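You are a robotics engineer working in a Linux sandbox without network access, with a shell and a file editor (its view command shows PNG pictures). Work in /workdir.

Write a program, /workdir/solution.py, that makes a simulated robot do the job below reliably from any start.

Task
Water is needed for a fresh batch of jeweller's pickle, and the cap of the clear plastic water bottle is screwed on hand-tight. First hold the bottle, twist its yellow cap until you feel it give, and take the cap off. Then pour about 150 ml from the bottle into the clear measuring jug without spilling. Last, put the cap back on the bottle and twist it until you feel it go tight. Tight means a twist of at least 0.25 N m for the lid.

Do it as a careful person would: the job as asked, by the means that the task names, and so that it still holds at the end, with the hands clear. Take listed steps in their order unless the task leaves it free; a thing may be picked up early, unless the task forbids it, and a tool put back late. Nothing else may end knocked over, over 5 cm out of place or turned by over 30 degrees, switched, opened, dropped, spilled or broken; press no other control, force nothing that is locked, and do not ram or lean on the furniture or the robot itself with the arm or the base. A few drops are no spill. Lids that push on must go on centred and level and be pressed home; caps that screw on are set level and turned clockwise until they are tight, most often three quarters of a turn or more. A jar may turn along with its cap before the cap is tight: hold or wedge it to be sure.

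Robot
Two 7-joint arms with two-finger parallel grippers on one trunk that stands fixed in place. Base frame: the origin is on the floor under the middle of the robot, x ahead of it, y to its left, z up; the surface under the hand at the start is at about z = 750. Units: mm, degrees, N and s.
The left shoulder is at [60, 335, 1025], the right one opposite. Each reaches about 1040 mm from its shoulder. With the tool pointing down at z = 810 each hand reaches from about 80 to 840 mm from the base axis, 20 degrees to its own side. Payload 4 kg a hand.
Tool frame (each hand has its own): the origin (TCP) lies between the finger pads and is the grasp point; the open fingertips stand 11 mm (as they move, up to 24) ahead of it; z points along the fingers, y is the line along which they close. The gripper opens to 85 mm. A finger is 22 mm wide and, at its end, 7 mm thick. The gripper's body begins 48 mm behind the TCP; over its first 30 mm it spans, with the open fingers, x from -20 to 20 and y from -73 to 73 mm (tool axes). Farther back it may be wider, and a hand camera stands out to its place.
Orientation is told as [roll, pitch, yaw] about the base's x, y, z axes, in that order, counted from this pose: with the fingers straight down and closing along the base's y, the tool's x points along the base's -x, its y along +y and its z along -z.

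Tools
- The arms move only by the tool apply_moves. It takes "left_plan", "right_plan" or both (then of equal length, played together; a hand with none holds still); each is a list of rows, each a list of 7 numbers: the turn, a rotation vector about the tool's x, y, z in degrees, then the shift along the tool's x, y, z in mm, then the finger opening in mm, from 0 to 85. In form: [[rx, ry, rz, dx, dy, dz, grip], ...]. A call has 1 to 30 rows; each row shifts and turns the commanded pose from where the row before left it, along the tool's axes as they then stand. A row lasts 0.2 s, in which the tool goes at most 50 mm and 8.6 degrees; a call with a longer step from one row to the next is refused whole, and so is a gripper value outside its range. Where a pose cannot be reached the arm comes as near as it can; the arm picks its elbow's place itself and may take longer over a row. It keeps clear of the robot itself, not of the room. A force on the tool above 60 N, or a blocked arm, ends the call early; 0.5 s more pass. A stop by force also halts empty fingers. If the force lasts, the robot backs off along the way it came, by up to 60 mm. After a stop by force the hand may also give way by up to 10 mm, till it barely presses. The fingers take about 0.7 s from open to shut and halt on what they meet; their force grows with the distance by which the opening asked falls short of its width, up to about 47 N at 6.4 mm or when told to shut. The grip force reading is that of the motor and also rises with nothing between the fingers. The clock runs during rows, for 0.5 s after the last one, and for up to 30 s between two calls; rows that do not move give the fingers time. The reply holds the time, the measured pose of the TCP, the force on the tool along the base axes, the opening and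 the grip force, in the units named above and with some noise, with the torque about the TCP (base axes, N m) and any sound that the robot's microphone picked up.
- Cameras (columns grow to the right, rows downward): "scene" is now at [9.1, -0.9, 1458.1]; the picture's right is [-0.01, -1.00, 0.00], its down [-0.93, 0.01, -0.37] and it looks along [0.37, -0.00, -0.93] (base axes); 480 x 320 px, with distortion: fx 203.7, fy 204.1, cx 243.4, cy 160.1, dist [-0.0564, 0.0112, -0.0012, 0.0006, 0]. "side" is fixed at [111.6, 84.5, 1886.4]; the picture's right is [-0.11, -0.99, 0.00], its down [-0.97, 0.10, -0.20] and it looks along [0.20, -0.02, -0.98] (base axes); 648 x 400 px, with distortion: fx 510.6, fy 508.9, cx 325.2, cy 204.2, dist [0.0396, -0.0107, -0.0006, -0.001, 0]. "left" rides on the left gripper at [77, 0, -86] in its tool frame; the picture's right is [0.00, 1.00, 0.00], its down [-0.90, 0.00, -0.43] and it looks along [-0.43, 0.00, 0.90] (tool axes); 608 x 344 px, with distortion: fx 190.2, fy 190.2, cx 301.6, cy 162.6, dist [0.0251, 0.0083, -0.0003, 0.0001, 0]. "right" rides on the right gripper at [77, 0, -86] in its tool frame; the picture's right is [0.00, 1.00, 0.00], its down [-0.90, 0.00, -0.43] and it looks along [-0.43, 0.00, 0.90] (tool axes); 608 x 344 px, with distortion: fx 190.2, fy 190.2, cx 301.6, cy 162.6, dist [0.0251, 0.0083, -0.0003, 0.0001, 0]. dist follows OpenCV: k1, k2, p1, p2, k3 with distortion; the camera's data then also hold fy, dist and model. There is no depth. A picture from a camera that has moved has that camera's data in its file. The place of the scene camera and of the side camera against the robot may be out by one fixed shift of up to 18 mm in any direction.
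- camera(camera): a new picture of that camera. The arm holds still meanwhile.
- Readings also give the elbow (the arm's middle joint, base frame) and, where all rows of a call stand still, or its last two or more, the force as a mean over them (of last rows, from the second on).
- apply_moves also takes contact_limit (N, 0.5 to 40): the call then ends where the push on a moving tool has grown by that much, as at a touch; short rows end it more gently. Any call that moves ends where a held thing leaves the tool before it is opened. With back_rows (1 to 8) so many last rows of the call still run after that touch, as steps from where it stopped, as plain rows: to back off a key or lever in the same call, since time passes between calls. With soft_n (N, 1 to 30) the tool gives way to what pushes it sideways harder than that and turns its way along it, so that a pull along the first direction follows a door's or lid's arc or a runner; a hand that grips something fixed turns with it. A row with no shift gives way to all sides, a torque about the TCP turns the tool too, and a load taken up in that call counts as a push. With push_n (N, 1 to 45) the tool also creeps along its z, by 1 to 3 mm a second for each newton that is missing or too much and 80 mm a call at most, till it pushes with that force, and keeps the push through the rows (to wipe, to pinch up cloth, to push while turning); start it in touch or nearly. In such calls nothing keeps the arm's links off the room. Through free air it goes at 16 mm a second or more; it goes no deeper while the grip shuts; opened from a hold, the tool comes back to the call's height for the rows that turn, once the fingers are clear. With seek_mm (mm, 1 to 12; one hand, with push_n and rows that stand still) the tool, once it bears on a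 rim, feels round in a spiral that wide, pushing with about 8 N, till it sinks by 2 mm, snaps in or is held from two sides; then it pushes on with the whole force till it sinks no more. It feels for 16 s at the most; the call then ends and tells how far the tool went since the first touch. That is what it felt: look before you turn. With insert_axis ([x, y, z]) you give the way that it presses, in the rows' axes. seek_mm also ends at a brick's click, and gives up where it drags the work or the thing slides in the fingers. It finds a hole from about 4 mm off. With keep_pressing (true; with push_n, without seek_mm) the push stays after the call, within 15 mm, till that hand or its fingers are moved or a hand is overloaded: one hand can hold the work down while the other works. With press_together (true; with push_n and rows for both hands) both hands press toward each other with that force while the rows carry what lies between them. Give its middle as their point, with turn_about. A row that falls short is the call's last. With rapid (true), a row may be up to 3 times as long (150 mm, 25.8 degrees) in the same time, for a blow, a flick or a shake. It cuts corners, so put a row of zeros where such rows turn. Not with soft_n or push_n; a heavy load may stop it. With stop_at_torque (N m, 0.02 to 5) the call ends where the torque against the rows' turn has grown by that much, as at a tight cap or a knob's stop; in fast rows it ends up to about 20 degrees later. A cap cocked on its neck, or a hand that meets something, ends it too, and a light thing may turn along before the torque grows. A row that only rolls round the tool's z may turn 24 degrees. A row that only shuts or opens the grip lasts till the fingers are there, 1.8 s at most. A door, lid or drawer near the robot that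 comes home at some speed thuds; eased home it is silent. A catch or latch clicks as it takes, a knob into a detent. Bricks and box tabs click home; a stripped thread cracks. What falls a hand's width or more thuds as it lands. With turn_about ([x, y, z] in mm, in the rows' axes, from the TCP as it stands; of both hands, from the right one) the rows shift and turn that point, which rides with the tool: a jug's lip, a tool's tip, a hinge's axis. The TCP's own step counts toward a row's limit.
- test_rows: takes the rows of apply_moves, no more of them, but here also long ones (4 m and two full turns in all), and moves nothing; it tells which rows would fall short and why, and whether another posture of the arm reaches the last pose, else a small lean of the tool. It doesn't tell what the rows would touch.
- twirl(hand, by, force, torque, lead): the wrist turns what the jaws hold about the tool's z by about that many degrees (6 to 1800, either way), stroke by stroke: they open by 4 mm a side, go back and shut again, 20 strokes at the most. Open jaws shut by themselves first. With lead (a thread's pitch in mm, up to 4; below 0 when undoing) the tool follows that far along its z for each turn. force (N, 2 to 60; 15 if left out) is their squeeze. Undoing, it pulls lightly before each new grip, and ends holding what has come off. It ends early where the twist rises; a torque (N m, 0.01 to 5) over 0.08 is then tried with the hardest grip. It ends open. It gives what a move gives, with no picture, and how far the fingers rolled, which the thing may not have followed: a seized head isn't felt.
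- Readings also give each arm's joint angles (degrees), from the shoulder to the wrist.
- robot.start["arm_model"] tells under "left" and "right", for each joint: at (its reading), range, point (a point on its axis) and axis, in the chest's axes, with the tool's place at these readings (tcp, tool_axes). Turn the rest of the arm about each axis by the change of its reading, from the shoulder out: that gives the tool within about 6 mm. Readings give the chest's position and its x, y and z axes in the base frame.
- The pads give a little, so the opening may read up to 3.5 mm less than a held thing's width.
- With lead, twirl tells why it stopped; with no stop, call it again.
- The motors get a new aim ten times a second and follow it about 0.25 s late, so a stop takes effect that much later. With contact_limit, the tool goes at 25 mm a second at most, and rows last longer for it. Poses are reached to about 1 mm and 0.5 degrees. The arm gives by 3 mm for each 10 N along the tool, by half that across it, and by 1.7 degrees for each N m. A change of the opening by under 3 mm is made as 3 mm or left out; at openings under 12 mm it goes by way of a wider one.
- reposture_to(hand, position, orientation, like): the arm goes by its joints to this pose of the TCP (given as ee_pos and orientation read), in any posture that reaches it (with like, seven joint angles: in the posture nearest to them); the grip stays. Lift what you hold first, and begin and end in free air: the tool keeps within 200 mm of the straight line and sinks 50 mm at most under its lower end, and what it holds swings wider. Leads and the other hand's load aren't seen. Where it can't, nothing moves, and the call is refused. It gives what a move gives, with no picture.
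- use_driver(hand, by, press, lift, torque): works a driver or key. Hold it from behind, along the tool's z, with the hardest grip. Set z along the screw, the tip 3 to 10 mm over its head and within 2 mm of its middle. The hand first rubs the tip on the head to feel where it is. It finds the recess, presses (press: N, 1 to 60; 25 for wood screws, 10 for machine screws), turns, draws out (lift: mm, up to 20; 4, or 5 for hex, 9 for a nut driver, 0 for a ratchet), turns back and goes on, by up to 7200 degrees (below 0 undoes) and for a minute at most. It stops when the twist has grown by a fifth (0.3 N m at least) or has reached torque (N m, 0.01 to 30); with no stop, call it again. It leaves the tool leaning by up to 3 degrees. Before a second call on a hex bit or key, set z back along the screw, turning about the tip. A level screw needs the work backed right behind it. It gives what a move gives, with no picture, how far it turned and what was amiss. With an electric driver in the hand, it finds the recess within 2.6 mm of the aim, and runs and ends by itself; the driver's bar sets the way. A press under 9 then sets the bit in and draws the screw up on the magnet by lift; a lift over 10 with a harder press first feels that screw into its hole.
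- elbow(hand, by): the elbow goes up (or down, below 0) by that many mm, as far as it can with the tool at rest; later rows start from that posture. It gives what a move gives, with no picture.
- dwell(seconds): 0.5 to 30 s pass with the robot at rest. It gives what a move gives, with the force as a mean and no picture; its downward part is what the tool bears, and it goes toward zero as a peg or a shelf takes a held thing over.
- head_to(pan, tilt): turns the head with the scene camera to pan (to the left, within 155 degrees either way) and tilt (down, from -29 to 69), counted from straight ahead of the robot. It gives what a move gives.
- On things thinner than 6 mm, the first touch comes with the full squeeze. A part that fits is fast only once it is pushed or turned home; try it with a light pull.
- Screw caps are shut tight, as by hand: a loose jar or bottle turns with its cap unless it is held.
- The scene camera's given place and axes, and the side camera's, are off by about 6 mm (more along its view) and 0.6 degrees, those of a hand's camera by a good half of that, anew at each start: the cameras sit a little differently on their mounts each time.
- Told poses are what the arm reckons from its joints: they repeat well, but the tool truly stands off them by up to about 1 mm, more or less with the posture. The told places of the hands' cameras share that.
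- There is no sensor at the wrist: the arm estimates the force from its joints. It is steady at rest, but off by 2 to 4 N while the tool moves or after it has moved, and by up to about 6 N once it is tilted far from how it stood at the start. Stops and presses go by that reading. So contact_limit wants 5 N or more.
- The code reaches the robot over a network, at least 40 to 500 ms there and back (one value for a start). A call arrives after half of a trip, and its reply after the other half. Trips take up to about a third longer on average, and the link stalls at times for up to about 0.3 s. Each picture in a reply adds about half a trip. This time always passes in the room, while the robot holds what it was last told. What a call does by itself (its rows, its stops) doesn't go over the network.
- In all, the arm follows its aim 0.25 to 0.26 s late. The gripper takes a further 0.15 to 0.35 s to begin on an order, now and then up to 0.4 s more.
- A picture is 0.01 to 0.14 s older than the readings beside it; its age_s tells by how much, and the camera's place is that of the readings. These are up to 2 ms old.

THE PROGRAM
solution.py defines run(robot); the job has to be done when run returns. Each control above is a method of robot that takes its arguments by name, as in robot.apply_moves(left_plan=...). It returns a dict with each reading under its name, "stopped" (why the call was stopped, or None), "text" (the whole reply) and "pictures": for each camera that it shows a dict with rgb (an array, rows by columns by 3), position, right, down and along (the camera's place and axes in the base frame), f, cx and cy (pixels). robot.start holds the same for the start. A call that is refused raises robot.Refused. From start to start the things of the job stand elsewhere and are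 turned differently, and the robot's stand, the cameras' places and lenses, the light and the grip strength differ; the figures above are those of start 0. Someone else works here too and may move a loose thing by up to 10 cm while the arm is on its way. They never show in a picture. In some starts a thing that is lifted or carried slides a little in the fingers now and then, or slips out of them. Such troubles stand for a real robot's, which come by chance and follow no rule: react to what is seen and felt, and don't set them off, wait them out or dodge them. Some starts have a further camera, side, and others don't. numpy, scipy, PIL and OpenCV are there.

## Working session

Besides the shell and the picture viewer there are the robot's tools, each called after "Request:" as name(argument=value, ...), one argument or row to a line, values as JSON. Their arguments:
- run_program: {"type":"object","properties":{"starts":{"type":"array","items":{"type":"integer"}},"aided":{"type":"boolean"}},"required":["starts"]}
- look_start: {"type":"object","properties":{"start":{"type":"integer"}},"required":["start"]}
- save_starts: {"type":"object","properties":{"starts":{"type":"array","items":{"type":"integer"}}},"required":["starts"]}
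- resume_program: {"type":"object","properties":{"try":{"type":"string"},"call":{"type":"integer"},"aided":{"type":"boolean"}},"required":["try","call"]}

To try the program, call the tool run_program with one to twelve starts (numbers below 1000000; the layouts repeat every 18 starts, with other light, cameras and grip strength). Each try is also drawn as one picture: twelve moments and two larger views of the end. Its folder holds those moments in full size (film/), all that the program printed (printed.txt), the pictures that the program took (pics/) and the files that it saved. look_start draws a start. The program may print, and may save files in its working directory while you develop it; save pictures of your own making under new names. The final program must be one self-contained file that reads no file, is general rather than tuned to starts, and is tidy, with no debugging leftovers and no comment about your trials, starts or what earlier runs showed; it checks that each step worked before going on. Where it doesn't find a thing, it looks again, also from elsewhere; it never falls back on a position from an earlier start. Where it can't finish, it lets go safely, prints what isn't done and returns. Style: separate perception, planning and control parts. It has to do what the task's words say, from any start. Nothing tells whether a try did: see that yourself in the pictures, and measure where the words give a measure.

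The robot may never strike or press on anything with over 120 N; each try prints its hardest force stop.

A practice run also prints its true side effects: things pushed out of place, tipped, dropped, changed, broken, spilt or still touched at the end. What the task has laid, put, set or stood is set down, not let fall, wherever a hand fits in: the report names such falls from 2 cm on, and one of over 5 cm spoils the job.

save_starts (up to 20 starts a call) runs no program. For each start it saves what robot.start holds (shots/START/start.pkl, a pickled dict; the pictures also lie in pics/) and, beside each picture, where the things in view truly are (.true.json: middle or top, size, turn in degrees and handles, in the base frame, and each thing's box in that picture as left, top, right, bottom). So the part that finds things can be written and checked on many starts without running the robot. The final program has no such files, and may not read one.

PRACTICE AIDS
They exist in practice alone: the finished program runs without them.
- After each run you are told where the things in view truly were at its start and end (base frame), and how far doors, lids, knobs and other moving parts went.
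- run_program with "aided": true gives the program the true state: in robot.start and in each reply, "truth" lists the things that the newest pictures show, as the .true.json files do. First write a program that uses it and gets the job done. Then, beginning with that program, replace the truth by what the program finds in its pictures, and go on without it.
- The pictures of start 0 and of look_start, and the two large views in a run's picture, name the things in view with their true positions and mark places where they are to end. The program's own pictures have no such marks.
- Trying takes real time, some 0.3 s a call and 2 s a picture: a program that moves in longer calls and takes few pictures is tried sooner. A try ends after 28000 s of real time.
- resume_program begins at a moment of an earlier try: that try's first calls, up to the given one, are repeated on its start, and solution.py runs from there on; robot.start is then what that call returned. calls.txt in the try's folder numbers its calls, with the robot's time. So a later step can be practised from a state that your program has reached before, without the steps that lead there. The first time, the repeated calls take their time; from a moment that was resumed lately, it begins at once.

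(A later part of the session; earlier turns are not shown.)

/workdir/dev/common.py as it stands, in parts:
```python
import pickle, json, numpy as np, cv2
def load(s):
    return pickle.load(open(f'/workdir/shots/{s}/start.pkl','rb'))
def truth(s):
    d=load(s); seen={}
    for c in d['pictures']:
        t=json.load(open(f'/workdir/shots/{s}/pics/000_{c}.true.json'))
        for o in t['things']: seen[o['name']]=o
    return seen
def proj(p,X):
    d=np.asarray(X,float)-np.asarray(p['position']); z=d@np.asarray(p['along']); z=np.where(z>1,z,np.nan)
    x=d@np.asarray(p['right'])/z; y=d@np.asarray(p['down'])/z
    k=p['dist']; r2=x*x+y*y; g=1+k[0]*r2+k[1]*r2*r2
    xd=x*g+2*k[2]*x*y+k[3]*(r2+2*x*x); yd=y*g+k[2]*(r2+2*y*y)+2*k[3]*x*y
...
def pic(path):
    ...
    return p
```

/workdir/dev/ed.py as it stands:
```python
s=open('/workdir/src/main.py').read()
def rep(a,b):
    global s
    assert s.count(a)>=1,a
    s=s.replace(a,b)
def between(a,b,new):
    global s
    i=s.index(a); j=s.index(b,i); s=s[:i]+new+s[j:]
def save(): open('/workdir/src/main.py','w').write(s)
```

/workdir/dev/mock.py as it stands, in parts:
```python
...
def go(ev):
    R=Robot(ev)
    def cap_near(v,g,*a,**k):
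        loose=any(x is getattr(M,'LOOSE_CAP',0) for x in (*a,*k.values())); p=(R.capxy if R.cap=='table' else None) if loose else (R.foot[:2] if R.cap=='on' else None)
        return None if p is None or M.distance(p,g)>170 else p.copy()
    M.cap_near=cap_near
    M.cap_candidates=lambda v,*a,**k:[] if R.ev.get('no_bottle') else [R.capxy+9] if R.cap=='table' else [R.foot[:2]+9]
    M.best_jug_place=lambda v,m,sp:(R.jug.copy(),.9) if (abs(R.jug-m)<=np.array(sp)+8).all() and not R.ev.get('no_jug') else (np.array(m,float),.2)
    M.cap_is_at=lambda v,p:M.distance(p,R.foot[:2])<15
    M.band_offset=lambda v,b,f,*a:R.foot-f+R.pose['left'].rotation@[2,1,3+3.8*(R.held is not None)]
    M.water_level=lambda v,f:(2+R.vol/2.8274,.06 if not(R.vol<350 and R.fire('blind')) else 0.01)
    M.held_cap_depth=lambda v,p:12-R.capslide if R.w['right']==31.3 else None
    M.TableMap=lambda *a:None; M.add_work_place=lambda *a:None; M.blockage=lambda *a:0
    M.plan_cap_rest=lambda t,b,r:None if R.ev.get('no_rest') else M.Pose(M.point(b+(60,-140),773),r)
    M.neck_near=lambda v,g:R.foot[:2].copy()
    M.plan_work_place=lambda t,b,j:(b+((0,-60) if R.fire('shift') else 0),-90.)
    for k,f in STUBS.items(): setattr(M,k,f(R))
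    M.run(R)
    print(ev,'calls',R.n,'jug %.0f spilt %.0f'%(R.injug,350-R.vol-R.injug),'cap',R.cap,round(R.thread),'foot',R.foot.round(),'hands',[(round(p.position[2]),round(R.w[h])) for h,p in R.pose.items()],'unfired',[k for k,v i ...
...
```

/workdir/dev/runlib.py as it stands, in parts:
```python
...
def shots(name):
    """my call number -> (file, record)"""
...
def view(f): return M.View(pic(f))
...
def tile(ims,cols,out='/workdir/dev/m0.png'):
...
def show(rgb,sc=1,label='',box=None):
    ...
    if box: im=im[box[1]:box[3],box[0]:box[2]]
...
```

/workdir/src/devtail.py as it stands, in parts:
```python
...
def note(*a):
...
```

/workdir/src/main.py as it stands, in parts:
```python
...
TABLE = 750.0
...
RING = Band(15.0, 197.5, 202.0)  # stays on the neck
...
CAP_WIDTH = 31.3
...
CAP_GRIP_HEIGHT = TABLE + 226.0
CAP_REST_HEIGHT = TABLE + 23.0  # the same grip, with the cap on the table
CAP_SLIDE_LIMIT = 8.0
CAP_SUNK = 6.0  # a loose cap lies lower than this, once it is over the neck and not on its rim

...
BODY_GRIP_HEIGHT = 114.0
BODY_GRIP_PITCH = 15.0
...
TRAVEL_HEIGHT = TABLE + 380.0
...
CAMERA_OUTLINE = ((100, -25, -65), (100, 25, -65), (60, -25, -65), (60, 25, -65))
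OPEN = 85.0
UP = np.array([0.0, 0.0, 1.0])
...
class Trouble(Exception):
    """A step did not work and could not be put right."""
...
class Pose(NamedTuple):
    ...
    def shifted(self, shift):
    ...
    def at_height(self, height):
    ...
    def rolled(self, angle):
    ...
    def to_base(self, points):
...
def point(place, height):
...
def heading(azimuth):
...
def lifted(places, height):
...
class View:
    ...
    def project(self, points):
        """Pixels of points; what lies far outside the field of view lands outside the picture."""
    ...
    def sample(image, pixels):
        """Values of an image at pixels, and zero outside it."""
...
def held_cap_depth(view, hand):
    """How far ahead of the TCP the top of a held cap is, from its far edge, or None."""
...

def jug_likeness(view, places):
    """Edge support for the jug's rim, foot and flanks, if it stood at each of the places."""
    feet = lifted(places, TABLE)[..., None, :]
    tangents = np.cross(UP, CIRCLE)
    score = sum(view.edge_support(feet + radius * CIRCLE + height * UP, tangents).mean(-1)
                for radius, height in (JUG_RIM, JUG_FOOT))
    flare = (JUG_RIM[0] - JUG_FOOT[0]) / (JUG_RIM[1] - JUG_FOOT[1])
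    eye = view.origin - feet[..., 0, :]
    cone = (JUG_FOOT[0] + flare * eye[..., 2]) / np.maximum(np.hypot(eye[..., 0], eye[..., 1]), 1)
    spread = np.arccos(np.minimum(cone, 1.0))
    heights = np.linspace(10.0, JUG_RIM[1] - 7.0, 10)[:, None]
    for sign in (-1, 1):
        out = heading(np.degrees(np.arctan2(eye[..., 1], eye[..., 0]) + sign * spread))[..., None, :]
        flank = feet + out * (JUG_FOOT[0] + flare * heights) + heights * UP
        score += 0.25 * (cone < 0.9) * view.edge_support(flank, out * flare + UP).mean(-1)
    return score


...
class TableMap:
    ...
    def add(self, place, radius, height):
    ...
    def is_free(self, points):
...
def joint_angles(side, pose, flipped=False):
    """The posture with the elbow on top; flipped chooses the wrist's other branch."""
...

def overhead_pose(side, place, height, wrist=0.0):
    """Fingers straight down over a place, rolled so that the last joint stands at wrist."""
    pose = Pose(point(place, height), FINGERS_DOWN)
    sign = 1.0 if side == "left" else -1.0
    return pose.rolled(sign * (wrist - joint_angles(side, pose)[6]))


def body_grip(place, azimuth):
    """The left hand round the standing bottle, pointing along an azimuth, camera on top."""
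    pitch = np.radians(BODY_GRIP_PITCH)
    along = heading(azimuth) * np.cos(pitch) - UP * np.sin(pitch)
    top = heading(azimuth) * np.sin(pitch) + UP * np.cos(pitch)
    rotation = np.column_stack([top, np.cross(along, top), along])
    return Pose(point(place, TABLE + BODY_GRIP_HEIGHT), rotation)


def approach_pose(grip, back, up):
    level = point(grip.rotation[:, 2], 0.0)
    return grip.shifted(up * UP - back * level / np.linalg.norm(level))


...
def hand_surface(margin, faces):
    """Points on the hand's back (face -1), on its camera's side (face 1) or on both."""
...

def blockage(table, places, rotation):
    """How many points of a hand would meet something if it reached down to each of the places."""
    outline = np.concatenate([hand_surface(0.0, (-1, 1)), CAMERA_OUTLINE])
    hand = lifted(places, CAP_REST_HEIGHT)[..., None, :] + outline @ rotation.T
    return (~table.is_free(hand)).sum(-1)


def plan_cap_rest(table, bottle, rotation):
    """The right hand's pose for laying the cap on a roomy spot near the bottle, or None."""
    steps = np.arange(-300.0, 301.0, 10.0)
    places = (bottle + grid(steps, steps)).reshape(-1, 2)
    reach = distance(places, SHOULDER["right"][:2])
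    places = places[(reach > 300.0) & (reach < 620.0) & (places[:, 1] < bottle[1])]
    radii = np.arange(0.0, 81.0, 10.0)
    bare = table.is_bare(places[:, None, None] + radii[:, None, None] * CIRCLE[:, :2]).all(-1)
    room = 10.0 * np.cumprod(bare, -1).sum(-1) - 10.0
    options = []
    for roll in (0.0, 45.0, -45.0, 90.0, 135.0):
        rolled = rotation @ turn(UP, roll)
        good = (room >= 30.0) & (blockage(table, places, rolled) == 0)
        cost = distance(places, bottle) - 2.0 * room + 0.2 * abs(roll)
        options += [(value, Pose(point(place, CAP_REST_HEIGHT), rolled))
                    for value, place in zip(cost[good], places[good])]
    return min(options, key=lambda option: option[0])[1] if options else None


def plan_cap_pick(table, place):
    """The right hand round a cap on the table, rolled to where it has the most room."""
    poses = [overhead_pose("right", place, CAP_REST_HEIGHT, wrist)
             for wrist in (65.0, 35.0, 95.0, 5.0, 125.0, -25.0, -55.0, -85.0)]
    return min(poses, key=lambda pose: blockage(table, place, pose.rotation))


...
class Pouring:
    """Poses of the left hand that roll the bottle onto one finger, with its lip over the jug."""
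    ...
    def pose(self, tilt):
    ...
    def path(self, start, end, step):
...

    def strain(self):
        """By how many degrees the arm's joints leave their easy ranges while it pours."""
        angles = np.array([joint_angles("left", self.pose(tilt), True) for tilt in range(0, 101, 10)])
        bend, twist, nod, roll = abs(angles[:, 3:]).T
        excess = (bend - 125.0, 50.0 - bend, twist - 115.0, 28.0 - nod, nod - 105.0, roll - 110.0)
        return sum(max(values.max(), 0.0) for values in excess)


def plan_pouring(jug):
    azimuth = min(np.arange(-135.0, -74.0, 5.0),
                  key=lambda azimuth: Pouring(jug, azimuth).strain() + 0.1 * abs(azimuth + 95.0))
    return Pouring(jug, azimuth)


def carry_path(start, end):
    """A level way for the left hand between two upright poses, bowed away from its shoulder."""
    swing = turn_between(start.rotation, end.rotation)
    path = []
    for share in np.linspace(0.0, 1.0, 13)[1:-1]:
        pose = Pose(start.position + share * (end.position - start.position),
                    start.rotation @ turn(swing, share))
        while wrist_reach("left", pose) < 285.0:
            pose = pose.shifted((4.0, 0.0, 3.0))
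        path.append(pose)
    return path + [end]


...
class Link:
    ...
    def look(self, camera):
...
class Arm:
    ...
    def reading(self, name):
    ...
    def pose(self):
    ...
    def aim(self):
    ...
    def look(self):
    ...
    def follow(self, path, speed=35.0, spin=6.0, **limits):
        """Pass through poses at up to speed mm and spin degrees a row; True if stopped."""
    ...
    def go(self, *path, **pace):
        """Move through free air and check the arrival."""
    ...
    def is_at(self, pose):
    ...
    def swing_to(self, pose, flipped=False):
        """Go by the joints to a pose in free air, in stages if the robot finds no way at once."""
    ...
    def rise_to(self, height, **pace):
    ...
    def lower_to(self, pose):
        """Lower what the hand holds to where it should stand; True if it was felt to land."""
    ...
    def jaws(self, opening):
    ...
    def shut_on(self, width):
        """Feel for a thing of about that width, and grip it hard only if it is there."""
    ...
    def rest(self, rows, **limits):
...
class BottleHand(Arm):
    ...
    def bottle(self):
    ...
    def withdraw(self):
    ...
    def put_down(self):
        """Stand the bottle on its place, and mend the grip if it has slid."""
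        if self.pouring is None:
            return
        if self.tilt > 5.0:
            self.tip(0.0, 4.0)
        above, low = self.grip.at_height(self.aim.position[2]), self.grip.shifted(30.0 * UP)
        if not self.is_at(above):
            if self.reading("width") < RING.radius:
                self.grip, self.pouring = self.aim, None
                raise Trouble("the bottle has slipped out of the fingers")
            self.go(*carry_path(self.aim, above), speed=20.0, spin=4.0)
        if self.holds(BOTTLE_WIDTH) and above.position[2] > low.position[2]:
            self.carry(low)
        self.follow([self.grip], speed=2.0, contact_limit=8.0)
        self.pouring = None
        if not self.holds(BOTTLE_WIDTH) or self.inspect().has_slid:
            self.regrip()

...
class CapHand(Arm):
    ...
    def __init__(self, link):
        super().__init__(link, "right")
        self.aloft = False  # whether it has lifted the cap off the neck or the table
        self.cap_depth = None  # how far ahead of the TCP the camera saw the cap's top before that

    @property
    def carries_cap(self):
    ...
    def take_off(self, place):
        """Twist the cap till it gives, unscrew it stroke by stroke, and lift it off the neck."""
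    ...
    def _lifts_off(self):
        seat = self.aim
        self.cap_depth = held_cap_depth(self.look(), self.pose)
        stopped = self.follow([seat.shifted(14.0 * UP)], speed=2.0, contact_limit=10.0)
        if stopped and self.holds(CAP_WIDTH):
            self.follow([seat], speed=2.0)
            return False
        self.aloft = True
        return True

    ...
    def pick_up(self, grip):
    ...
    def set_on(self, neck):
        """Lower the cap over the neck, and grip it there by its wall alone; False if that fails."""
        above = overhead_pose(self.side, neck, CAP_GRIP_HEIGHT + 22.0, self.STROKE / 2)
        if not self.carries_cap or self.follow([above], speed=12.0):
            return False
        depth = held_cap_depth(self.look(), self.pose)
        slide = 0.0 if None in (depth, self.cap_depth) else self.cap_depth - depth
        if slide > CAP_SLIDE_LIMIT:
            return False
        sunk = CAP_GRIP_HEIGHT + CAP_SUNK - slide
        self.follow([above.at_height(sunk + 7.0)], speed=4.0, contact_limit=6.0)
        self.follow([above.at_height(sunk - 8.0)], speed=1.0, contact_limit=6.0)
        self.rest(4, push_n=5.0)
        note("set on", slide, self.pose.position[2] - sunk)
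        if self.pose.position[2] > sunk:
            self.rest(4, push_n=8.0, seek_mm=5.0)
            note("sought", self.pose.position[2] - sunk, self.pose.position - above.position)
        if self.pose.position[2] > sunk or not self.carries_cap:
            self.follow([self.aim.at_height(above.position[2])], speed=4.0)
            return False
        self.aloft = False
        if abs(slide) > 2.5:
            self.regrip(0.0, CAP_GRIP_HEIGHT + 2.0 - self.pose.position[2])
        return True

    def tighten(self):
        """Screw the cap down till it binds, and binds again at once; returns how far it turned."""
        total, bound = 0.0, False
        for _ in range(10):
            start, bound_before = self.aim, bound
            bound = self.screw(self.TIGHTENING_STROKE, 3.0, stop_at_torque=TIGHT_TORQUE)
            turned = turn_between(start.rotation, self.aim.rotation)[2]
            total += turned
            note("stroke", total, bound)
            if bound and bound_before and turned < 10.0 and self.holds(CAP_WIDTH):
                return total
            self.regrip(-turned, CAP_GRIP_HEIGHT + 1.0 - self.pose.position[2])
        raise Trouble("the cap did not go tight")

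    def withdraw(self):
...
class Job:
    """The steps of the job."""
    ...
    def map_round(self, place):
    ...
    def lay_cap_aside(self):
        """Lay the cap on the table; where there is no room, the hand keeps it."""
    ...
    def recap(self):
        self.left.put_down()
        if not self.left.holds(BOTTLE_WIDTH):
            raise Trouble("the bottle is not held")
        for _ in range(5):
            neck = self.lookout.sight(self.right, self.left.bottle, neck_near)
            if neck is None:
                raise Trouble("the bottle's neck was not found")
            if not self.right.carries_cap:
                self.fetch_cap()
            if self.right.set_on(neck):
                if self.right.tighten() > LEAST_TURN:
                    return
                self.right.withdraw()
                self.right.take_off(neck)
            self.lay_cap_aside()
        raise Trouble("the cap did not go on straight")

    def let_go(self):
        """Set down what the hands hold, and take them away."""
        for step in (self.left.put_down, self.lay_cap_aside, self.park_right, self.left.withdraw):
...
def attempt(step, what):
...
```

```bash
cd /workdir/src; cp main.py /workdir/dev/main_before_flip.py; cat > /tmp/e.py <<'E'
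from ed import *
rep("""CAP_SLIDE_LIMIT = 8.0
""","""CAP_TURN_HEIGHT = TABLE + 219.0  # the middle of a cap that stands on the mouth
CAP_SLIDE_LIMIT = 8.0
""")
rep("""def jug_likeness(view, places):""",'''def held_cap_is_hollow(view, hand, depth):
    """Whether a held cap shows its shaded inside within a bright rim, and so is upside down."""
    arc = heading(np.arange(130.0, 231.0, 10.0))
    light = [view.sample(view.rgb.mean(-1), view.project(hand.to_base(radius * arc + depth * UP))).mean()
             for radius in (8.0, 9.0, 10.0, 13.0, 14.0)]
    note("hollow", np.mean(light[:3]) / max(light[3:]))
    return np.mean(light[:3]) < 0.65 * max(light[3:])


def jug_likeness(view, places):''')
between("def body_grip(place, azimuth):","def approach_pose(",'''def side_grip(position, azimuth, pitch):
    """A hand that points along an azimuth and down by a pitch, with its camera on top."""
    sine, cosine = np.sin(np.radians(pitch)), np.cos(np.radians(pitch))
    along, top = heading(azimuth) * cosine - UP * sine, heading(azimuth) * sine + UP * cosine
    return Pose(position, np.column_stack([top, np.cross(along, top), along]))


def body_grip(place, azimuth):
    """The left hand round the standing bottle."""
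    return side_grip(point(place, TABLE + BODY_GRIP_HEIGHT), azimuth, BODY_GRIP_PITCH)


''')
rep("""def overhead_pose(side,""",'''def strain(side, poses):
    """By how many degrees the joints leave their easy ranges in poses with a flipped wrist."""
    bend, twist, nod, roll = np.abs([joint_angles(side, pose, True)[3:] for pose in poses]).T
    excess = (bend - 125.0, 50.0 - bend, twist - 115.0, 28.0 - nod, nod - 105.0, roll - 110.0)
    return sum(max(values.max(), 0.0) for values in excess)


def overhead_pose(side,''')
between("    def strain(self):","def carry_path(",'''
def plan_pouring(jug):
    def cost(azimuth):
        return strain("left", Pouring(jug, azimuth).path(0.0, 100.0, 10.0)) + 0.1 * abs(azimuth + 95.0)

    return Pouring(jug, min(np.arange(-135.0, -74.0, 5.0), key=cost))


''')
rep("Pouring(jug, azimuth).path(0.0, 100.0, 10.0)) + 0.1 * abs(azimuth + 95.0)","poses) + 0.1 * abs(azimuth + 95.0)")
rep("""    def cost(azimuth):
        return strain(""","""    def cost(azimuth):
        poses = map(Pouring(jug, azimuth).pose, range(0, 101, 10))
        return strain(""")
between("def blockage(","def plan_cap_rest(",'''def blockage(table, positions, rotation):
    """How many points of a hand would meet something if it came down to each of the positions."""
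    outline = np.concatenate([hand_surface(0.0, (-1, 1)), CAMERA_OUTLINE])
    return (~table.is_free(positions[..., None, :] + outline @ rotation.T)).sum(-1)


''')
rep("(blockage(table, places, rolled) == 0)","(blockage(table, lifted(places, CAP_REST_HEIGHT), rolled) == 0)")
rep("""    return min(poses, key=lambda pose: blockage(table, place, pose.rotation))
""",'''    return min(poses, key=lambda pose: blockage(table, *pose))


def plan_cap_turn(table, neck):
    """The right hand level round a cap that stands on the mouth, with room for half a roll."""
    def cost(grip):
        roll = joint_angles("right", grip, True)[6]
        return (5.0 * blockage(table, *grip.rolled(180.0)) + max(10.0 - abs(roll), 0.0)
                + strain("right", [grip, approach_pose(grip, 60.0, 0.0)]))

    return min((side_grip(point(neck, CAP_TURN_HEIGHT) - 8.0 * heading(azimuth), azimuth, 0.0)
                for azimuth in np.arange(75.0, 136.0, 5.0)), key=cost)
''')
rep("""        self.cap_depth = None  # how far ahead of the TCP the camera saw the cap's top before that
""","""        self.cap_depth = None  # how far ahead of the TCP the camera saw the cap's top before that
        self.upside_down = False  # how the cap looked when it was last held over the neck
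""")
rep("""        depth = held_cap_depth(self.look(), self.pose)
        slide = 0.0 if""","""        view = self.look()
        depth = held_cap_depth(view, self.pose)
        self.upside_down = depth is not None and held_cap_is_hollow(view, self.pose, depth)
        slide = 0.0 if""")
rep("""        if self.pose.position[2] > sunk:
            self.rest(4, push_n=8.0""","""        if self.pose.position[2] > sunk and not self.upside_down:
            self.rest(4, push_n=8.0""")
rep("""    def tighten(self):""",'''    def turn_over(self, grip):
        """Stand the cap on the mouth, turn it over from the side, and take it from above again."""
        top = self.aim.at_height(CAP_GRIP_HEIGHT + 3.0)
        self.lower_to(top)
        self.withdraw()
        beside = approach_pose(grip, 60.0, 0.0)
        self.swing_to(beside.at_height(TRAVEL_HEIGHT), flipped=True)
        stopped = self.follow([beside, grip], speed=5.0, contact_limit=10.0)
        if not stopped and self.shut_on(CAP_WIDTH):
            raised = grip.shifted(25.0 * UP)
            roll = np.copysign(90.0, self.reading("joint angles")[6])
            self.follow([raised], speed=4.0)
            self.follow([raised.rolled(roll), raised.rolled(2 * roll)], spin=8.0)
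            self.lower_to(self.aim.at_height(CAP_TURN_HEIGHT))
            self.jaws(self.GAP)
            beside = beside.rolled(2 * roll)
        self.jaws(self.GAP)
        self.go(beside, beside.at_height(TRAVEL_HEIGHT), speed=12.0)
        self.pick_up(top)

    def tighten(self):''')
rep("""            self.lower_to(self.aim.at_height(CAP_TURN_HEIGHT))
            self.jaws(self.GAP)
""","""            self.lower_to(self.aim.at_height(CAP_TURN_HEIGHT))
""")
rep("""                self.right.take_off(neck)
            self.lay_cap_aside()
""","""                self.right.take_off(neck)
            if self.right.carries_cap and self.right.upside_down:
                self.right.turn_over(plan_cap_turn(self.map_round(neck), neck))
            else:
                self.lay_cap_aside()
""")
rep("""        if not self.is_at(above):
            if self.reading("width") < RING.radius:
                self.grip, self.pouring = self.aim, None
                raise Trouble("the bottle has slipped out of the fingers")
            self.go(""","""        if self.reading("width") < RING.radius:
            self.jaws(OPEN)
            if not self.is_at(above):
                self.grip, self.pouring = self.aim, None
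                raise Trouble("the bottle has slipped out of the fingers")
        if not self.is_at(above):
            self.go(""")
save()
E
PYTHONPATH=../dev python3 /tmp/e.py; cd ..; cat > dev/resume_recap.py <<'E'


def _run(robot):
    job = Job(robot)
    L, R = job.left, job.right
    L.opening = 0.0; R.opening = R.GAP
    L.grip = L.pose
    job.lookout.jug = np.array([248.0, -349.0]); job.lookout.views = []
    job.lookout.look("scene"); job.lookout.look("right")
    job.cap = np.array([313.4, 59.1])
    attempt(job.recap, "cap")
    job.let_go()
E
cat src/main.py src/devtail.py dev/resume_recap.py > solution.py; grep -n -E "dwell|reposture" runs/015_start9/calls.txt | sed -n '14,26p' | cut -c1-140; grep -E '^15[0-3] ' runs/015_start9/log.txt | cut -c1-80;  sed -n 150,156p runs/015_start9/calls.txt | cut -c1-120; sed -i 's/M.TableMap=lambda/M.held_cap_is_hollow=lambda *a:not R.capup; M.TableMap=lambda/' dev/mock.py; cd dev; python3 mock.py shift bottle_out_late bottle_lost
```

```text
131:131 278.1 s dwell
153:153 319.7 s reposture_to
155:155 327.4 s reposture_to
157:157 335.0 s reposture_to
159:159 342.5 s reposture_to
161:161 350.0 s reposture_to
163:163 352.0 s reposture_to
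182:182 409.6 s reposture_to
184:184 417.2 s reposture_to
186:186 424.8 s reposture_to
188:188 432.4 s reposture_to
190:190 441.0 s reposture_to
209:209 500.3 s reposture_to
150 cam left bottle 357 196 857 y30 t0 jug 248 -349 822 y20 t0 lid 258 153 756 y
151 L apply5  t=315 p 356.9 196.8 863.9 o 1 75.2 106 F -2.9 0.4 -0.8 M -0.02 -0.
152 cam left bottle 357 196 857 y30 t0 jug 248 -349 822 y20 t0 lid 258 153 756 y
153 R repos  t=320 p 356 196 1049.8 o -0.1 0.1 -54.4 F 0.8 1.3 1.5 M -0.11 0.05 
150 313.2 s camera
151 314.9 s apply_moves
152 315.0 s camera
153 319.7 s reposture_to
154 319.8 s camera
155 327.4 s reposture_to
156 327.5 s camera
{'shift': 1} calls 160 jug 150 spilt 0 cap on 279 foot [300. 150. 750.] hands [(1050, 60), (1080, 46)] unfired []
{'bottle_out_late': 1} calls 144 jug 150 spilt 0 cap on 279 foot [300. 144. 750.] hands [(1130, 85), (1080, 46)] unfired []
Not done: pouring the water (the left hand did not get to [ 441. -210.  990.])
Not done: screwing the cap on (the bottle has slipped out of the fingers)
{'bottle_lost': 1} calls 65 jug 0 spilt 0 cap table -120 foot [ 374. -210.  750.] hands [(1130, 85), (1080, 46)] unfired []
```

Request:
resume_program(
  try="015_start9",
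  call=151,
  aided=true,
)

```text
start 9: the program ran to its end; ended at 519 s after 80 calls; force stops 0; side effects: none; picture: runs/016_start9/film.png
truly, at the start (base frame, mm): water bottle middle [384.0, 240.0, 856.0], turned 34.0 degrees; measuring jug middle [263.0, -344.0, 822.0], turned 20.0 degrees; lid middle [384.0, 240.0, 960.0], turned 34.0 degrees; butane can middle [405.0, 400.0, 833.0], turned 90.0 degrees; lilac case lid middle [522.0, 104.0, 822.0], turned to -0.0 degrees (shut 0.0, open 105.0); steel heat shield middle [539.0, -45.0, 785.0], turned 90.0 degrees; torch igniter button middle [665.0, 275.0, 897.0], slid to -0.0 (shut 0.0, open 5.0); torch gas knob middle [665.0, 300.0, 875.0], turned to 0.0 degrees (shut 0.0, open 120.0); lilac case middle [521.0, 104.0, 784.0], turned 90.0 degrees; third hand swivel middle [640.0, -71.0, 818.0], turned to 0.0 degrees (shut -80.0, open 80.0); third hand arm middle [660.0, -101.0, 818.0], turned to 0.0 degrees (shut -25.0, open 50.0)
truly, at the end (base frame, mm): water bottle middle [356.0, 196.0, 856.0], turned 28.0 degrees; measuring jug middle [263.0, -344.0, 822.0], turned 20.0 degrees; lid middle [356.0, 196.0, 960.0], turned -78.0 degrees; butane can middle [405.0, 400.0, 833.0], turned 90.0 degrees; bench lamp middle [610.0, -526.0, 985.0], turned 90.0 degrees; brush pot middle [510.0, -430.0, 792.0], turned 90.0 degrees; torch igniter button middle [665.0, 275.0, 897.0], slid to -0.0 (shut 0.0, open 5.0); lilac case lid middle [522.0, 104.0, 822.0], turned to -0.0 degrees (shut 0.0, open 105.0); lamp button middle [564.0, -566.0, 776.0], slid to -0.0 (shut 0.0, open 3.0); torch gas knob middle [665.0, 300.0, 875.0], turned to 0.0 degrees (shut 0.0, open 120.0);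 ring cone middle [425.0, 500.0, 789.0], turned 90.0 degrees
truly, parts that move: lilac case lid turns from 0 (shut) to 105 (open) degrees: -0 at the start, -0 to -0 on the way, -0 at the end; torch igniter button slides from 0 (shut) to 5 (open) mm: -0 at the start, -0 to -0 on the way, -0 at the end; torch gas knob turns from 0 (shut) to 120 (open) degrees: 0 at the start, 0 to 0 on the way, 0 at the end; third hand swivel turns from -80 (shut) to 80 (open) degrees: 0 at the start, 0 to 0 on the way, 0 at the end; third hand arm turns from -25 (shut) to 50 (open) degrees: 0 at the start, 0 to 0 on the way, 0 at the end; lamp button slides from 0 (shut) to 3 (open) mm: -0 at the start, -0 to -0 on the way, -0 at the end; third hand jaw turns from 0 (shut) to 10 (open) degrees: -0 at the start, -0 to -0 on the way, -0 at the end
solution.py:1276: UserWarning: Gimbal lock detected. Setting third angle to zero since it is not possible to uniquely determine all angles.
  self.swing_to(beside.at_height(TRAVEL_HEIGHT), flipped=True)
```

```bash
cd /workdir; awk '/hollow/{f=1} f' runs/016_start9/log.txt | sed -E 's/ \| M.*//; s/ jug [^l]*//; s/ M [-0-9. ]+ w/ w/' | cut -c1-150 | head -48; cat runs/016_start9/printed.txt
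```

```text
      # hollow 0.293
22 R apply3 contact=6 t=369 p 357.4 196.7 987.3 o -0.1 0 -54.2 F -1.3 -0.4 0.4 w 31.5 q 60 44 0 52 -0 85 66
23 R apply16 contact=6 t=371 p 357.5 196.6 986.6 o -0.1 0 -54.2 F 0.4 0.7 0.3 w 31.5 q 60 44 0 52 0 84 65
      >> stopped in row 8 (right hand): the force on the tool changed by as much as was asked; the commanded pose now lies on the row's line, as far a
24 R apply4 push_n=5 t=373 p 357.5 196.8 986.5 o 0.1 0.1 -54.2 F 0 0.4 4.6 w 31.5 q 60 44 0 52 0 84 65
      # set on -0.5 4
25 R apply3  t=374 p 357.2 196.1 993.2 o 0.1 0.1 -54.2 F -0.1 1.1 0.1 w 31.5 q 60 44 -0 51 0 85 65
26 R apply14 contact=6 t=376 p 357.5 196.6 986.6 o 0.1 0.1 -54.2 F -1 -0.6 -0.2 w 31.5 q 60 44 -0 52 0 84 65
      >> stopped in row 7 (right hand): the force on the tool changed by as much as was asked; the commanded pose now lies on the row's line, as far a
27 R apply1  t=378 p 357.5 196.7 986.6 o 0.1 0.1 -54.2 F -1 -0.4 -0.9 w 46 q 60 44 -0 52 0 84 65
28 R apply4  t=379 p 357.4 196.2 1049.4 o 0.1 0.1 -54.2 F -0.3 -1.1 1.3 w 46 q 60 44 -1 41 0 95 65
29 R repos  t=389 p 363.3 128.2 1130 o -50.6 89.8 -135.5 F 0.1 0.9 1.8 w 46 q 22 28 -4 120 74 -78 -30
30 R apply30 contact=10 t=396 p 363 128.2 983.2 o -56.8 89.8 -141.7 F 0.5 0.7 1.3 w 46 q 22 50 -2 122 71 -86 -7
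31 R apply16 contact=10 t=399 p 357.9 188.3 968.3 o -52.6 89.8 -137.6 F 0.7 0.4 1.8 w 46 q 29 53 -6 118 64 -82 -7
32 R apply1  t=400 p 358 188.2 968.5 o -50 89.8 -134.9 F 0.8 0.4 1.8 w 31.2 q 29 53 -6 118 64 -82 -7
33 R apply1  t=402 p 358 188.2 968.5 o -49.9 89.8 -134.8 F 0.7 0.4 1.8 w 30.8 q 29 53 -6 118 64 -82 -7
34 R apply7  t=404 p 357.3 188 993.9 o -45.5 89.8 -130.5 F -0.9 2 2.3 w 30.8 q 29 49 -5 118 64 -81 -10
35 R apply24  t=409 p 357.5 187.9 993.9 o 71.5 -89.9 23.4 F -0.5 -0.2 1.5 w 30.8 q 51 51 25 119 57 -100 159
36 R apply17 contact=6 t=413 p 357.9 188.2 963.4 o 146.5 -89.9 -51.6 F -1.5 0.3 5.4 w 30.8 q 50 56 25 118 55 -103 162
37 R apply1  t=414 p 358 188.1 961.3 o 151.8 -89.9 -56.9 F -0.6 0.6 3.2 w 45.6 q 50 57 25 118 55 -103 162
38 R apply20  t=419 p 363.2 128.4 1130.2 o 147 -89.9 -52 F -0.8 0.8 2 w 45.6 q 46 30 29 121 70 -94 145
39 R repos  t=429 p 357.6 197.3 1049.7 o 0.4 0.2 -54.1 F 0.8 1.7 0.2 w 45.6 q 61 44 1 41 -0 95 66
40 R apply4  t=431 p 357.5 196.3 1004.3 o 0.3 0.2 -54.1 F -1 -0.1 0.9 w 45.6 q 60 43 0 50 -0 86 66
41 R apply6 contact=10 t=433 p 357.8 197 978.8 o 0.2 0.1 -54.1 F 0.8 0.8 0.8 w 45.6 q 60 44 -0 53 0 83 66
42 R apply1  t=434 p 357.1 196.3 979.2 o 0 0.1 -54.1 F 0.2 -0.2 0.4 w 31.2 q 60 44 -0 53 0 83 66
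43 R apply1  t=436 p 357.3 196.6 979.3 o -0.1 0.1 -54.1 F -1.8 -1.6 0 w 31.2 q 60 44 -0 53 0 83 66
44 cam right bottle 357 196 857 y30 t1lid 358 196 963 y-165 t1
45 R apply2  t=437 p 358.3 196.9 998.5 o 0.1 0.1 -54.1 F 2.2 1 -1.5 w 31.2 q 60 44 -0 50 0 86 66
46 R repos  t=438 p 355.6 196.4 1049.8 o 0 0.1 -54.1 F -1.5 -0.8 0.6 w 31.2 q 60 44 -0 41 0 96 65
47 cam right bottle 357 195 857 y30 t1lid 357 195 1034 y-165 t1
      # neck 0.137
      # seen right [356.1 196.1]
48 R repos  t=446 p 355.9 196.4 1050 o -0.1 -0.1 175.7 F -0.4 -0.3 1 w 31.2 q 61 44 2 41 -2 96 -64
49 cam right bottle 357 195 857 y30 t0lid 355 196 1034 y65 t1
      # neck 0.143
      # seen right [358.5 196.9]
      # sighted right [357.5 195.9] [0.9 -1.0]
50 R apply22  t=451 p 357.2 196.1 996.9 o 0 0 -54.4 F 0.5 0.3 -0.8 w 31.2 q 51 46 -26 50 18 87 56
51 cam right bottle 357 195 857 y30 t0lid 359 195 981 y-165 t0
      # hollow 1.21
52 R apply3 contact=6 t=452 p 357.7 196.4 987.1 o 0 0 -54.5 F 0.4 0.9 1.4 w 31.2 q 50 46 -25 51 18 86 56
53 R apply16 contact=6 t=456 p 357.4 196.5 979.2 o 0 0.1 -54.5 F -1.4 0.7 1.7 w 31.2 q 50 46 -25 52 18 84 55
      >> stopped in row 14 (right hand): the force on the tool changed by as much as was asked; the commanded pose now lies on the row's line, as far 
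54 R apply4 push_n=5 t=457 p 357.3 196.7 979.2 o 0 0 -54.5 F -1.4 0.4 4.7 w 31.2 q 50 46 -25 52 18 84 55
      # set on 0.75 -2.05
55 R apply30 stop_at=0.6 t=466 p 358 196.1 978.2 o 0.1 -0.1 -144.4 F 0.1 0.6 2.8 w 31.2 q 58 44 -6 53 4 83 -27
      # stroke 90.0 False
56 R apply1  t=467 p 357.8 195.9 976.9 o 0.1 -0.2 -144.4 F -0.8 -0.7 0.3 w 46.4 q 58 44 -6 53 4 83 -27
solution.py:1276: UserWarning: Gimbal lock detected. Setting third angle to zero since it is not possible to uniquely determine all angles.
  self.swing_to(beside.at_height(TRAVEL_HEIGHT), flipped=True)
```

View /workdir/runs/016_start9/film.png

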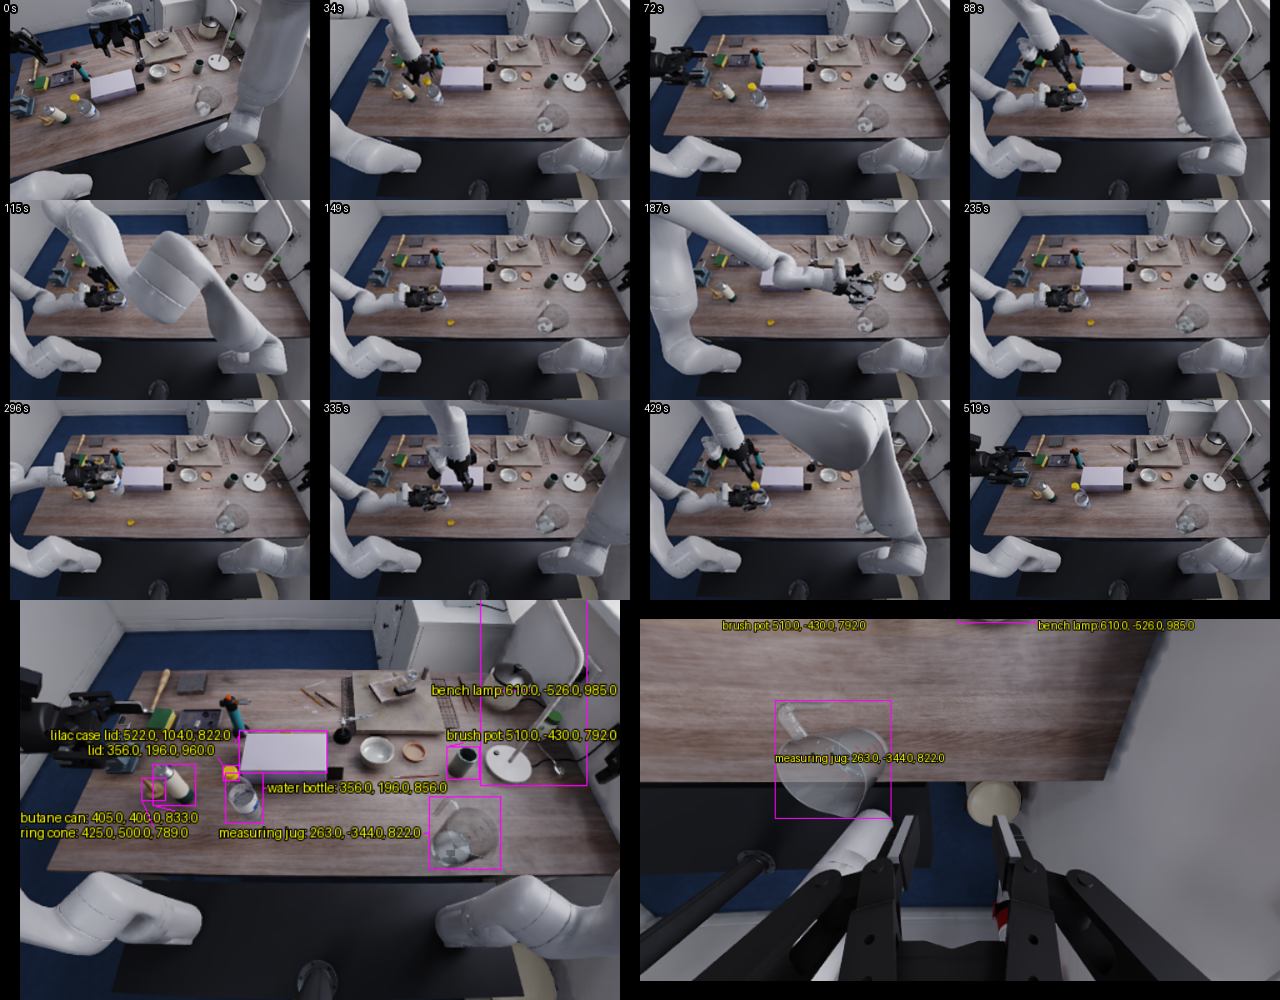

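```bash
cd /workdir/src; sed -i 's/- 8.0 \* heading(azimuth), azimuth, 0.0)/- 8.0 * heading(azimuth), azimuth, 0.5)/' main.py; cd ..; cat > dev/resume_jug.py <<'E'


def _run(robot):
    job = Job(robot)
    R = job.right
    jug = np.array([367.0, -294.0])
    R.opening = 0.0
    for az in (90.0, 120.0):
        g = side_grip(point(jug, TABLE + 55.0) - 125 * heading(az), az, 20.0).rolled(90.0)
        R.swing_to(g.at_height(TRAVEL_HEIGHT), flipped=True)
        R.follow([g], speed=5.0, contact_limit=10.0)
        R.look()
        R.rise_to(TRAVEL_HEIGHT)
E
cat src/main.py src/devtail.py dev/resume_jug.py > solution.py; tail -2 runs/015_start11/calls.txt; python3 - <<'E'
import json,glob
f=sorted(glob.glob('/workdir/shots/11/pics/*scene*.true.json')+glob.glob('/workdir/shots/11/*scene*.true.json'))[0]
T=json.load(open(f)); T=T if isinstance(T,list) else T.get('things',T)
print([t for t in T if t['name'] in('measuring jug','water bottle')])
E
```

```text
158 361.8 s apply_moves
159 366.1 s apply_moves
[{'name': 'water bottle', 'centre': [433.0, 112.0, 856.0], 'size': [64.0, 64.0, 213.0], 'yaw': 22.0, 'tilt': 0, 'foot_top_z': [750.0, 963.0], 'box': [128, 206, 164, 244]}, {'name': 'measuring jug', 'centre': [353.0, -286.0, 822.0], 'size': [173.0, 120.0, 145.0], 'yaw': 151.0, 'tilt': 0, 'foot_top_z': [750.0, 895.0], 'handles': [[283.0, -247.0, 830.0]], 'box': [246, 170, 280, 225]}]
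```

Request:
resume_program(
  try="015_start11",
  call=159,
  aided=true,
)

```text
start 11: the program ran to its end; ended at 430 s after 14 calls; force stops 0; side effects: none; picture: runs/017_start11/film.png
truly, at the start (base frame, mm): water bottle middle [433.0, 112.0, 856.0], turned 22.0 degrees; measuring jug middle [353.0, -286.0, 822.0], turned 151.0 degrees; lid middle [433.0, 112.0, 960.0], turned 22.0 degrees; steel heat shield middle [589.0, -45.0, 785.0], turned 90.0 degrees; quench bowl middle [605.0, -175.0, 773.0], turned 90.0 degrees; flux brush middle [534.0, -289.0, 753.0], turned 94.0 degrees; third hand swivel middle [690.0, -71.0, 818.0], turned to 0.0 degrees (shut -80.0, open 80.0); third hand jaw middle [720.0, -139.0, 826.0], turned to -0.0 degrees (shut 0.0, open 10.0); third hand arm middle [710.0, -101.0, 818.0], turned to 0.0 degrees (shut -25.0, open 50.0); lilac case lid middle [572.0, 103.0, 822.0], turned to -0.0 degrees (shut 0.0, open 105.0); flux dish middle [620.0, -300.0, 760.0], turned 90.0 degrees
truly, at the end (base frame, mm): water bottle middle [413.0, 111.0, 856.0], turned 28.0 degrees; measuring jug middle [353.0, -286.0, 822.0], turned 151.0 degrees; lid middle [413.0, 111.0, 960.0], turned 151.0 degrees; brush pot middle [560.0, -430.0, 792.0], turned 90.0 degrees; butane can middle [456.0, 400.0, 833.0], turned 90.0 degrees; lilac case lid middle [572.0, 103.0, 822.0], turned to -0.0 degrees (shut 0.0, open 105.0); bench lamp middle [660.0, -526.0, 985.0], turned 90.0 degrees; flux brush middle [534.0, -289.0, 753.0], turned 94.0 degrees; torch igniter button middle [715.0, 275.0, 897.0], slid to -0.0 (shut 0.0, open 5.0); lilac case middle [572.0, 103.0, 784.0], turned 90.0 degrees; flux dish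 middle [620.0, -300.0, 760.0], turned 90.0 degrees; torch gas knob middle [715.0, 300.0, 875.0], turned to 0.0 degrees (shut 0.0, open 120.0); lamp button middle [614.0, -566.0, 776.0], slid to -0.0 (shut 0.0, open 3.0)
truly, parts that move: third hand swivel turns from -80 (shut) to 80 (open) degrees: 0 at the start, 0 to 0 on the way, 0 at the end; third hand jaw turns from 0 (shut) to 10 (open) degrees: -0 at the start, -0 to -0 on the way, -0 at the end; third hand arm turns from -25 (shut) to 50 (open) degrees: 0 at the start, 0 to 0 on the way, 0 at the end; lilac case lid turns from 0 (shut) to 105 (open) degrees: -0 at the start, -0 to -0 on the way, -0 at the end; lamp button slides from 0 (shut) to 3 (open) mm: -0 at the start, -0 to -0 on the way, -0 at the end; torch igniter button slides from 0 (shut) to 5 (open) mm: -0 at the start, -0 to -0 on the way, -0 at the end; torch gas knob turns from 0 (shut) to 120 (open) degrees: 0 at the start, 0 to 0 on the way, 0 at the end
Traceback (most recent call last):
  File "solution.py", line 1523, in run
    _run(spy)
    ~~~~^^^^^
  File "solution.py", line 1541, in _run
    R.rise_to(TRAVEL_HEIGHT)
    ~~~~~~~~~^^^^^^^^^^^^^^^
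  File "solution.py", line 895, in rise_to
    self.go(self.aim.at_height(height), **pace)
    ~~~~~~~^^^^^^^^^^^^^^^^^^^^^^^^^^^^^^^^^^^^
  File "solution.py", line 862, in go
    raise Trouble(f"the {self.side} hand did not get to {path[-1].position.round()}")
<run_path>.Trouble: the right hand did not get to [ 434. -400. 1130.]
```

```bash
cd /workdir/dev; grep -v '#' ../runs/017_start11/log.txt | cut -c1-140 | head -8; cat > /tmp/v.py <<'E'
import sys; sys.path.insert(0,'/workdir/dev')
from runlib import *
S=shots('017_start11'); ims=[]
for n,(f,r) in list(S.items())[:1]:
    v=view(f); im=show(pic(f)['rgb'],3,str(n)); im2=im.copy()
    for h,rad in ((4,48.5),(20,48),(25,48.4),(30,48.8)):
        for p in v.project(np.array([367,-294,750+h])+rad*M.heading(np.arange(0,360,6.))): cv2.circle(im2,tuple(((p+.5)*3).astype(int)),1,(255,0,0) if h!=25 else (0,255,0),-1)
    c=(v.project(np.array([367,-294,810.]))*3).astype(int)
    ims+=[np.ascontiguousarray(np.rot90(x[max(c[1]-300,0):c[1]+300,max(c[0]-330,0):c[0]+330],-1)) for x in (im,im2)]
tile(ims,2)
E
python3 /tmp/v.py
```

```text
1 R repos  t=379 p 367.1 -419.4 1129.7 o -69.8 0.1 179.8 F 4.8 -3.5 -0.7 M 0.46 0.26 0.46 w 46.5 q -54 30 -5 88 139 -117 -130 | M 0.42 w 85
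2 R apply30 contact=10 t=385 p 366.9 -418.1 983.2 o -69.9 0 179.9 F 3.6 -2 0.1 M 0.38 0.1 0.65 w 0 q -55 43 -6 97 145 -99 -117 | M 0.44 w 85
3 R apply30 contact=10 t=392 p 366.7 -417.5 835.3 o -70 0 179.9 F 4 -2.2 -1.2 M 0.35 0.08 0.42 w 0 q -54 61 -5 97 146 -86 -107 | M 0.39 w 85
4 R apply6 contact=10 t=394 p 367.2 -417.5 806.1 o -70 0 179.9 F 2.7 -2.1 -2 M 0.63 0.15 0.34 w 0 q -54 64 -5 95 146 -84 -106 | M 0.38 w 85
5 cam right bottle 413 111 856 y28 t0 jug 367 -294 822 y151 t0 lid 413 111 960 y151 t0
6 R apply10  t=397 p 366.6 -416.9 1131.4 o -69.6 0 -180 F 3.2 0.4 -1.6 M 0.36 0.08 0.3 w 0 q -56 30 -7 88 139 -116 -132 | M 0.34 w 85
7 R repos  t=410 p 427.9 -401.5 1128.5 o -69.4 1 -152.4 F 2.9 -1.8 -1.3 M 0.41 0.24 0.03 w 0 q -58 76 -104 60 9 117 -10 | M 0.07 w 85
8 R apply1  t=410 p 428 -402 1128.6 o -69.4 1 -151.9 F 4.1 0.1 -1.9 M 0.43 0.48 0.17 w 0 q -58 74 -100 59 6 118 -7 | M 0.07 w 85
```

View /workdir/dev/m0.png

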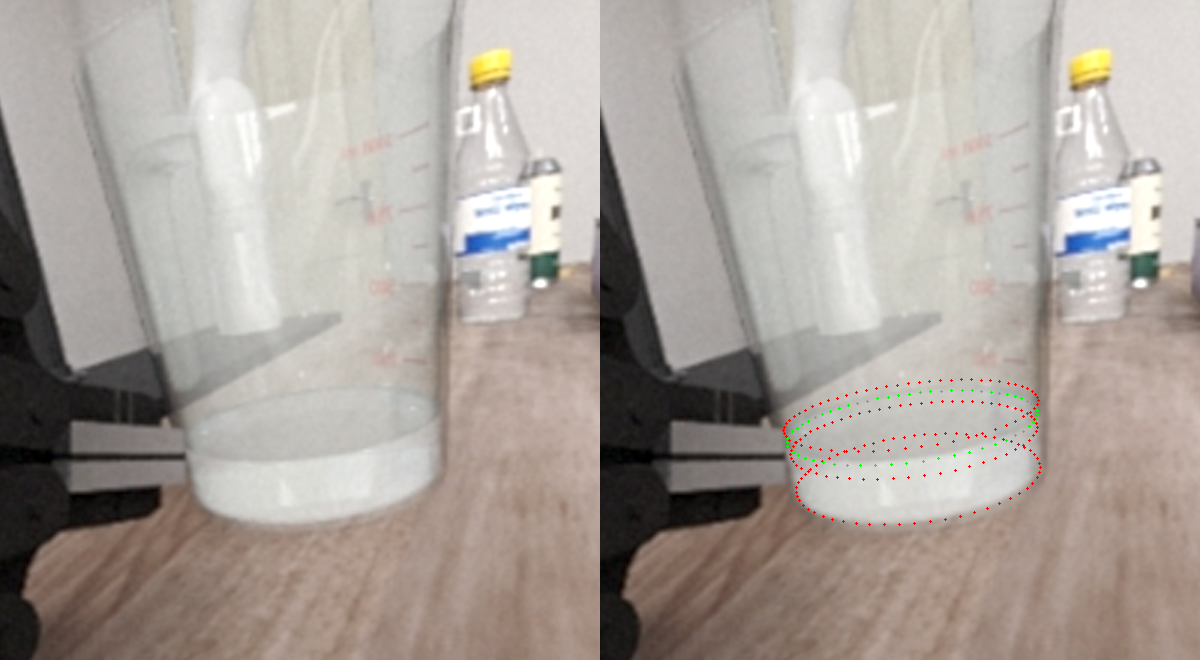

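```bash
cd /workdir/src; python3 - <<'E'
import re,ast
s=open('main.py').read()
names=set()
for n in ast.walk(ast.parse(s)):
    if isinstance(n,(ast.FunctionDef,ast.ClassDef)): names.add(n.name)
    if isinstance(n,ast.Name) and isinstance(n.ctx,ast.Store): names.add(n.id)
    if isinstance(n,ast.Attribute) and isinstance(n.ctx,ast.Store): names.add(n.attr)
    if isinstance(n,ast.arg): names.add(n.arg)
t='\n'.join(l for l in s.split('\n') if not l.strip().startswith('note('))
print([n for n in names if len(re.findall(r'\b'+n+r'\b',t))<2])
for i,l in enumerate(s.split('\n'),1):
    if len(l)>100 and 'note(' not in l: print(i,len(l),l)
print(len(re.findall('axis=UP|, axis',s)), [l for l in s.split('\n') if 'axis' in l])
E
```

```text
[]
350 102     on_ring, outside = (view.sample(view.yellowness, view.project(middles + radius * CIRCLE)).mean(-1)
394 105     light = [view.sample(view.rgb.mean(-1), view.project(hand.to_base(radius * arc + depth * UP))).mean()
412 101         out = heading(np.degrees(np.arctan2(eye[..., 1], eye[..., 0]) + sign * spread))[..., None, :]
907 103         return 0.94 * width < self.reading("width") < 1.12 * width and self.reading("grip_force") > 6.0
955 102             self.jug_marks = {camera: mark for camera, mark in marks.items() if mark[1] > JUG_SUPPORT}
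1029 103                 and not self.follow([grip], speed=5.0, contact_limit=10.0) and self.shut_on(CAP_WIDTH))
8 ['def turn(axis, angle):', '    return Rotation.from_rotvec(np.asarray(axis, float) * angle, degrees=True).as_matrix()', '    return np.linalg.norm(np.subtract(first, second), axis=-1)', '        red, green, blue = np.moveaxis(cv2.GaussianBlur(self.rgb, (0, 0), 0.7), -1, 0)', '        red, green, blue = np.moveaxis(fine, -1, 0)', '        tx, ty = np.moveaxis(along / (np.linalg.norm(along, axis=-1, keepdims=True) + 1e-9), -1, 0)', '        light, redness, yellowness = np.moveaxis(features - np.median(warm, 0), -1, 0)', 'def band_outline(view, band, foot, axis=UP):', '    across = CIRCLE - np.outer(CIRCLE @ axis, axis)', '    rims = [foot + band.radius * across + height * axis for height in (band.bottom, band.top)]', 'def band_offset(view, band, foot, axis=UP):', '        expected = band_outline(view, band, foot + offset, axis)', '    width = band_outline(view, band, foot, axis).width', '    outward /= np.linalg.norm(outward, axis=-1, keepdims=True) + 1e-9', '        return tuple(np.moveaxis(np.clip(cells, 0, np.array(self.heights.shape) - 1), -1, 0))', '        axis = self.pose.rotation @ -FOOT_IN_TOOL / BODY_GRIP_HEIGHT', '        return np.degrees(np.arccos(np.clip(axis[2], -1.0, 1.0)))']
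```

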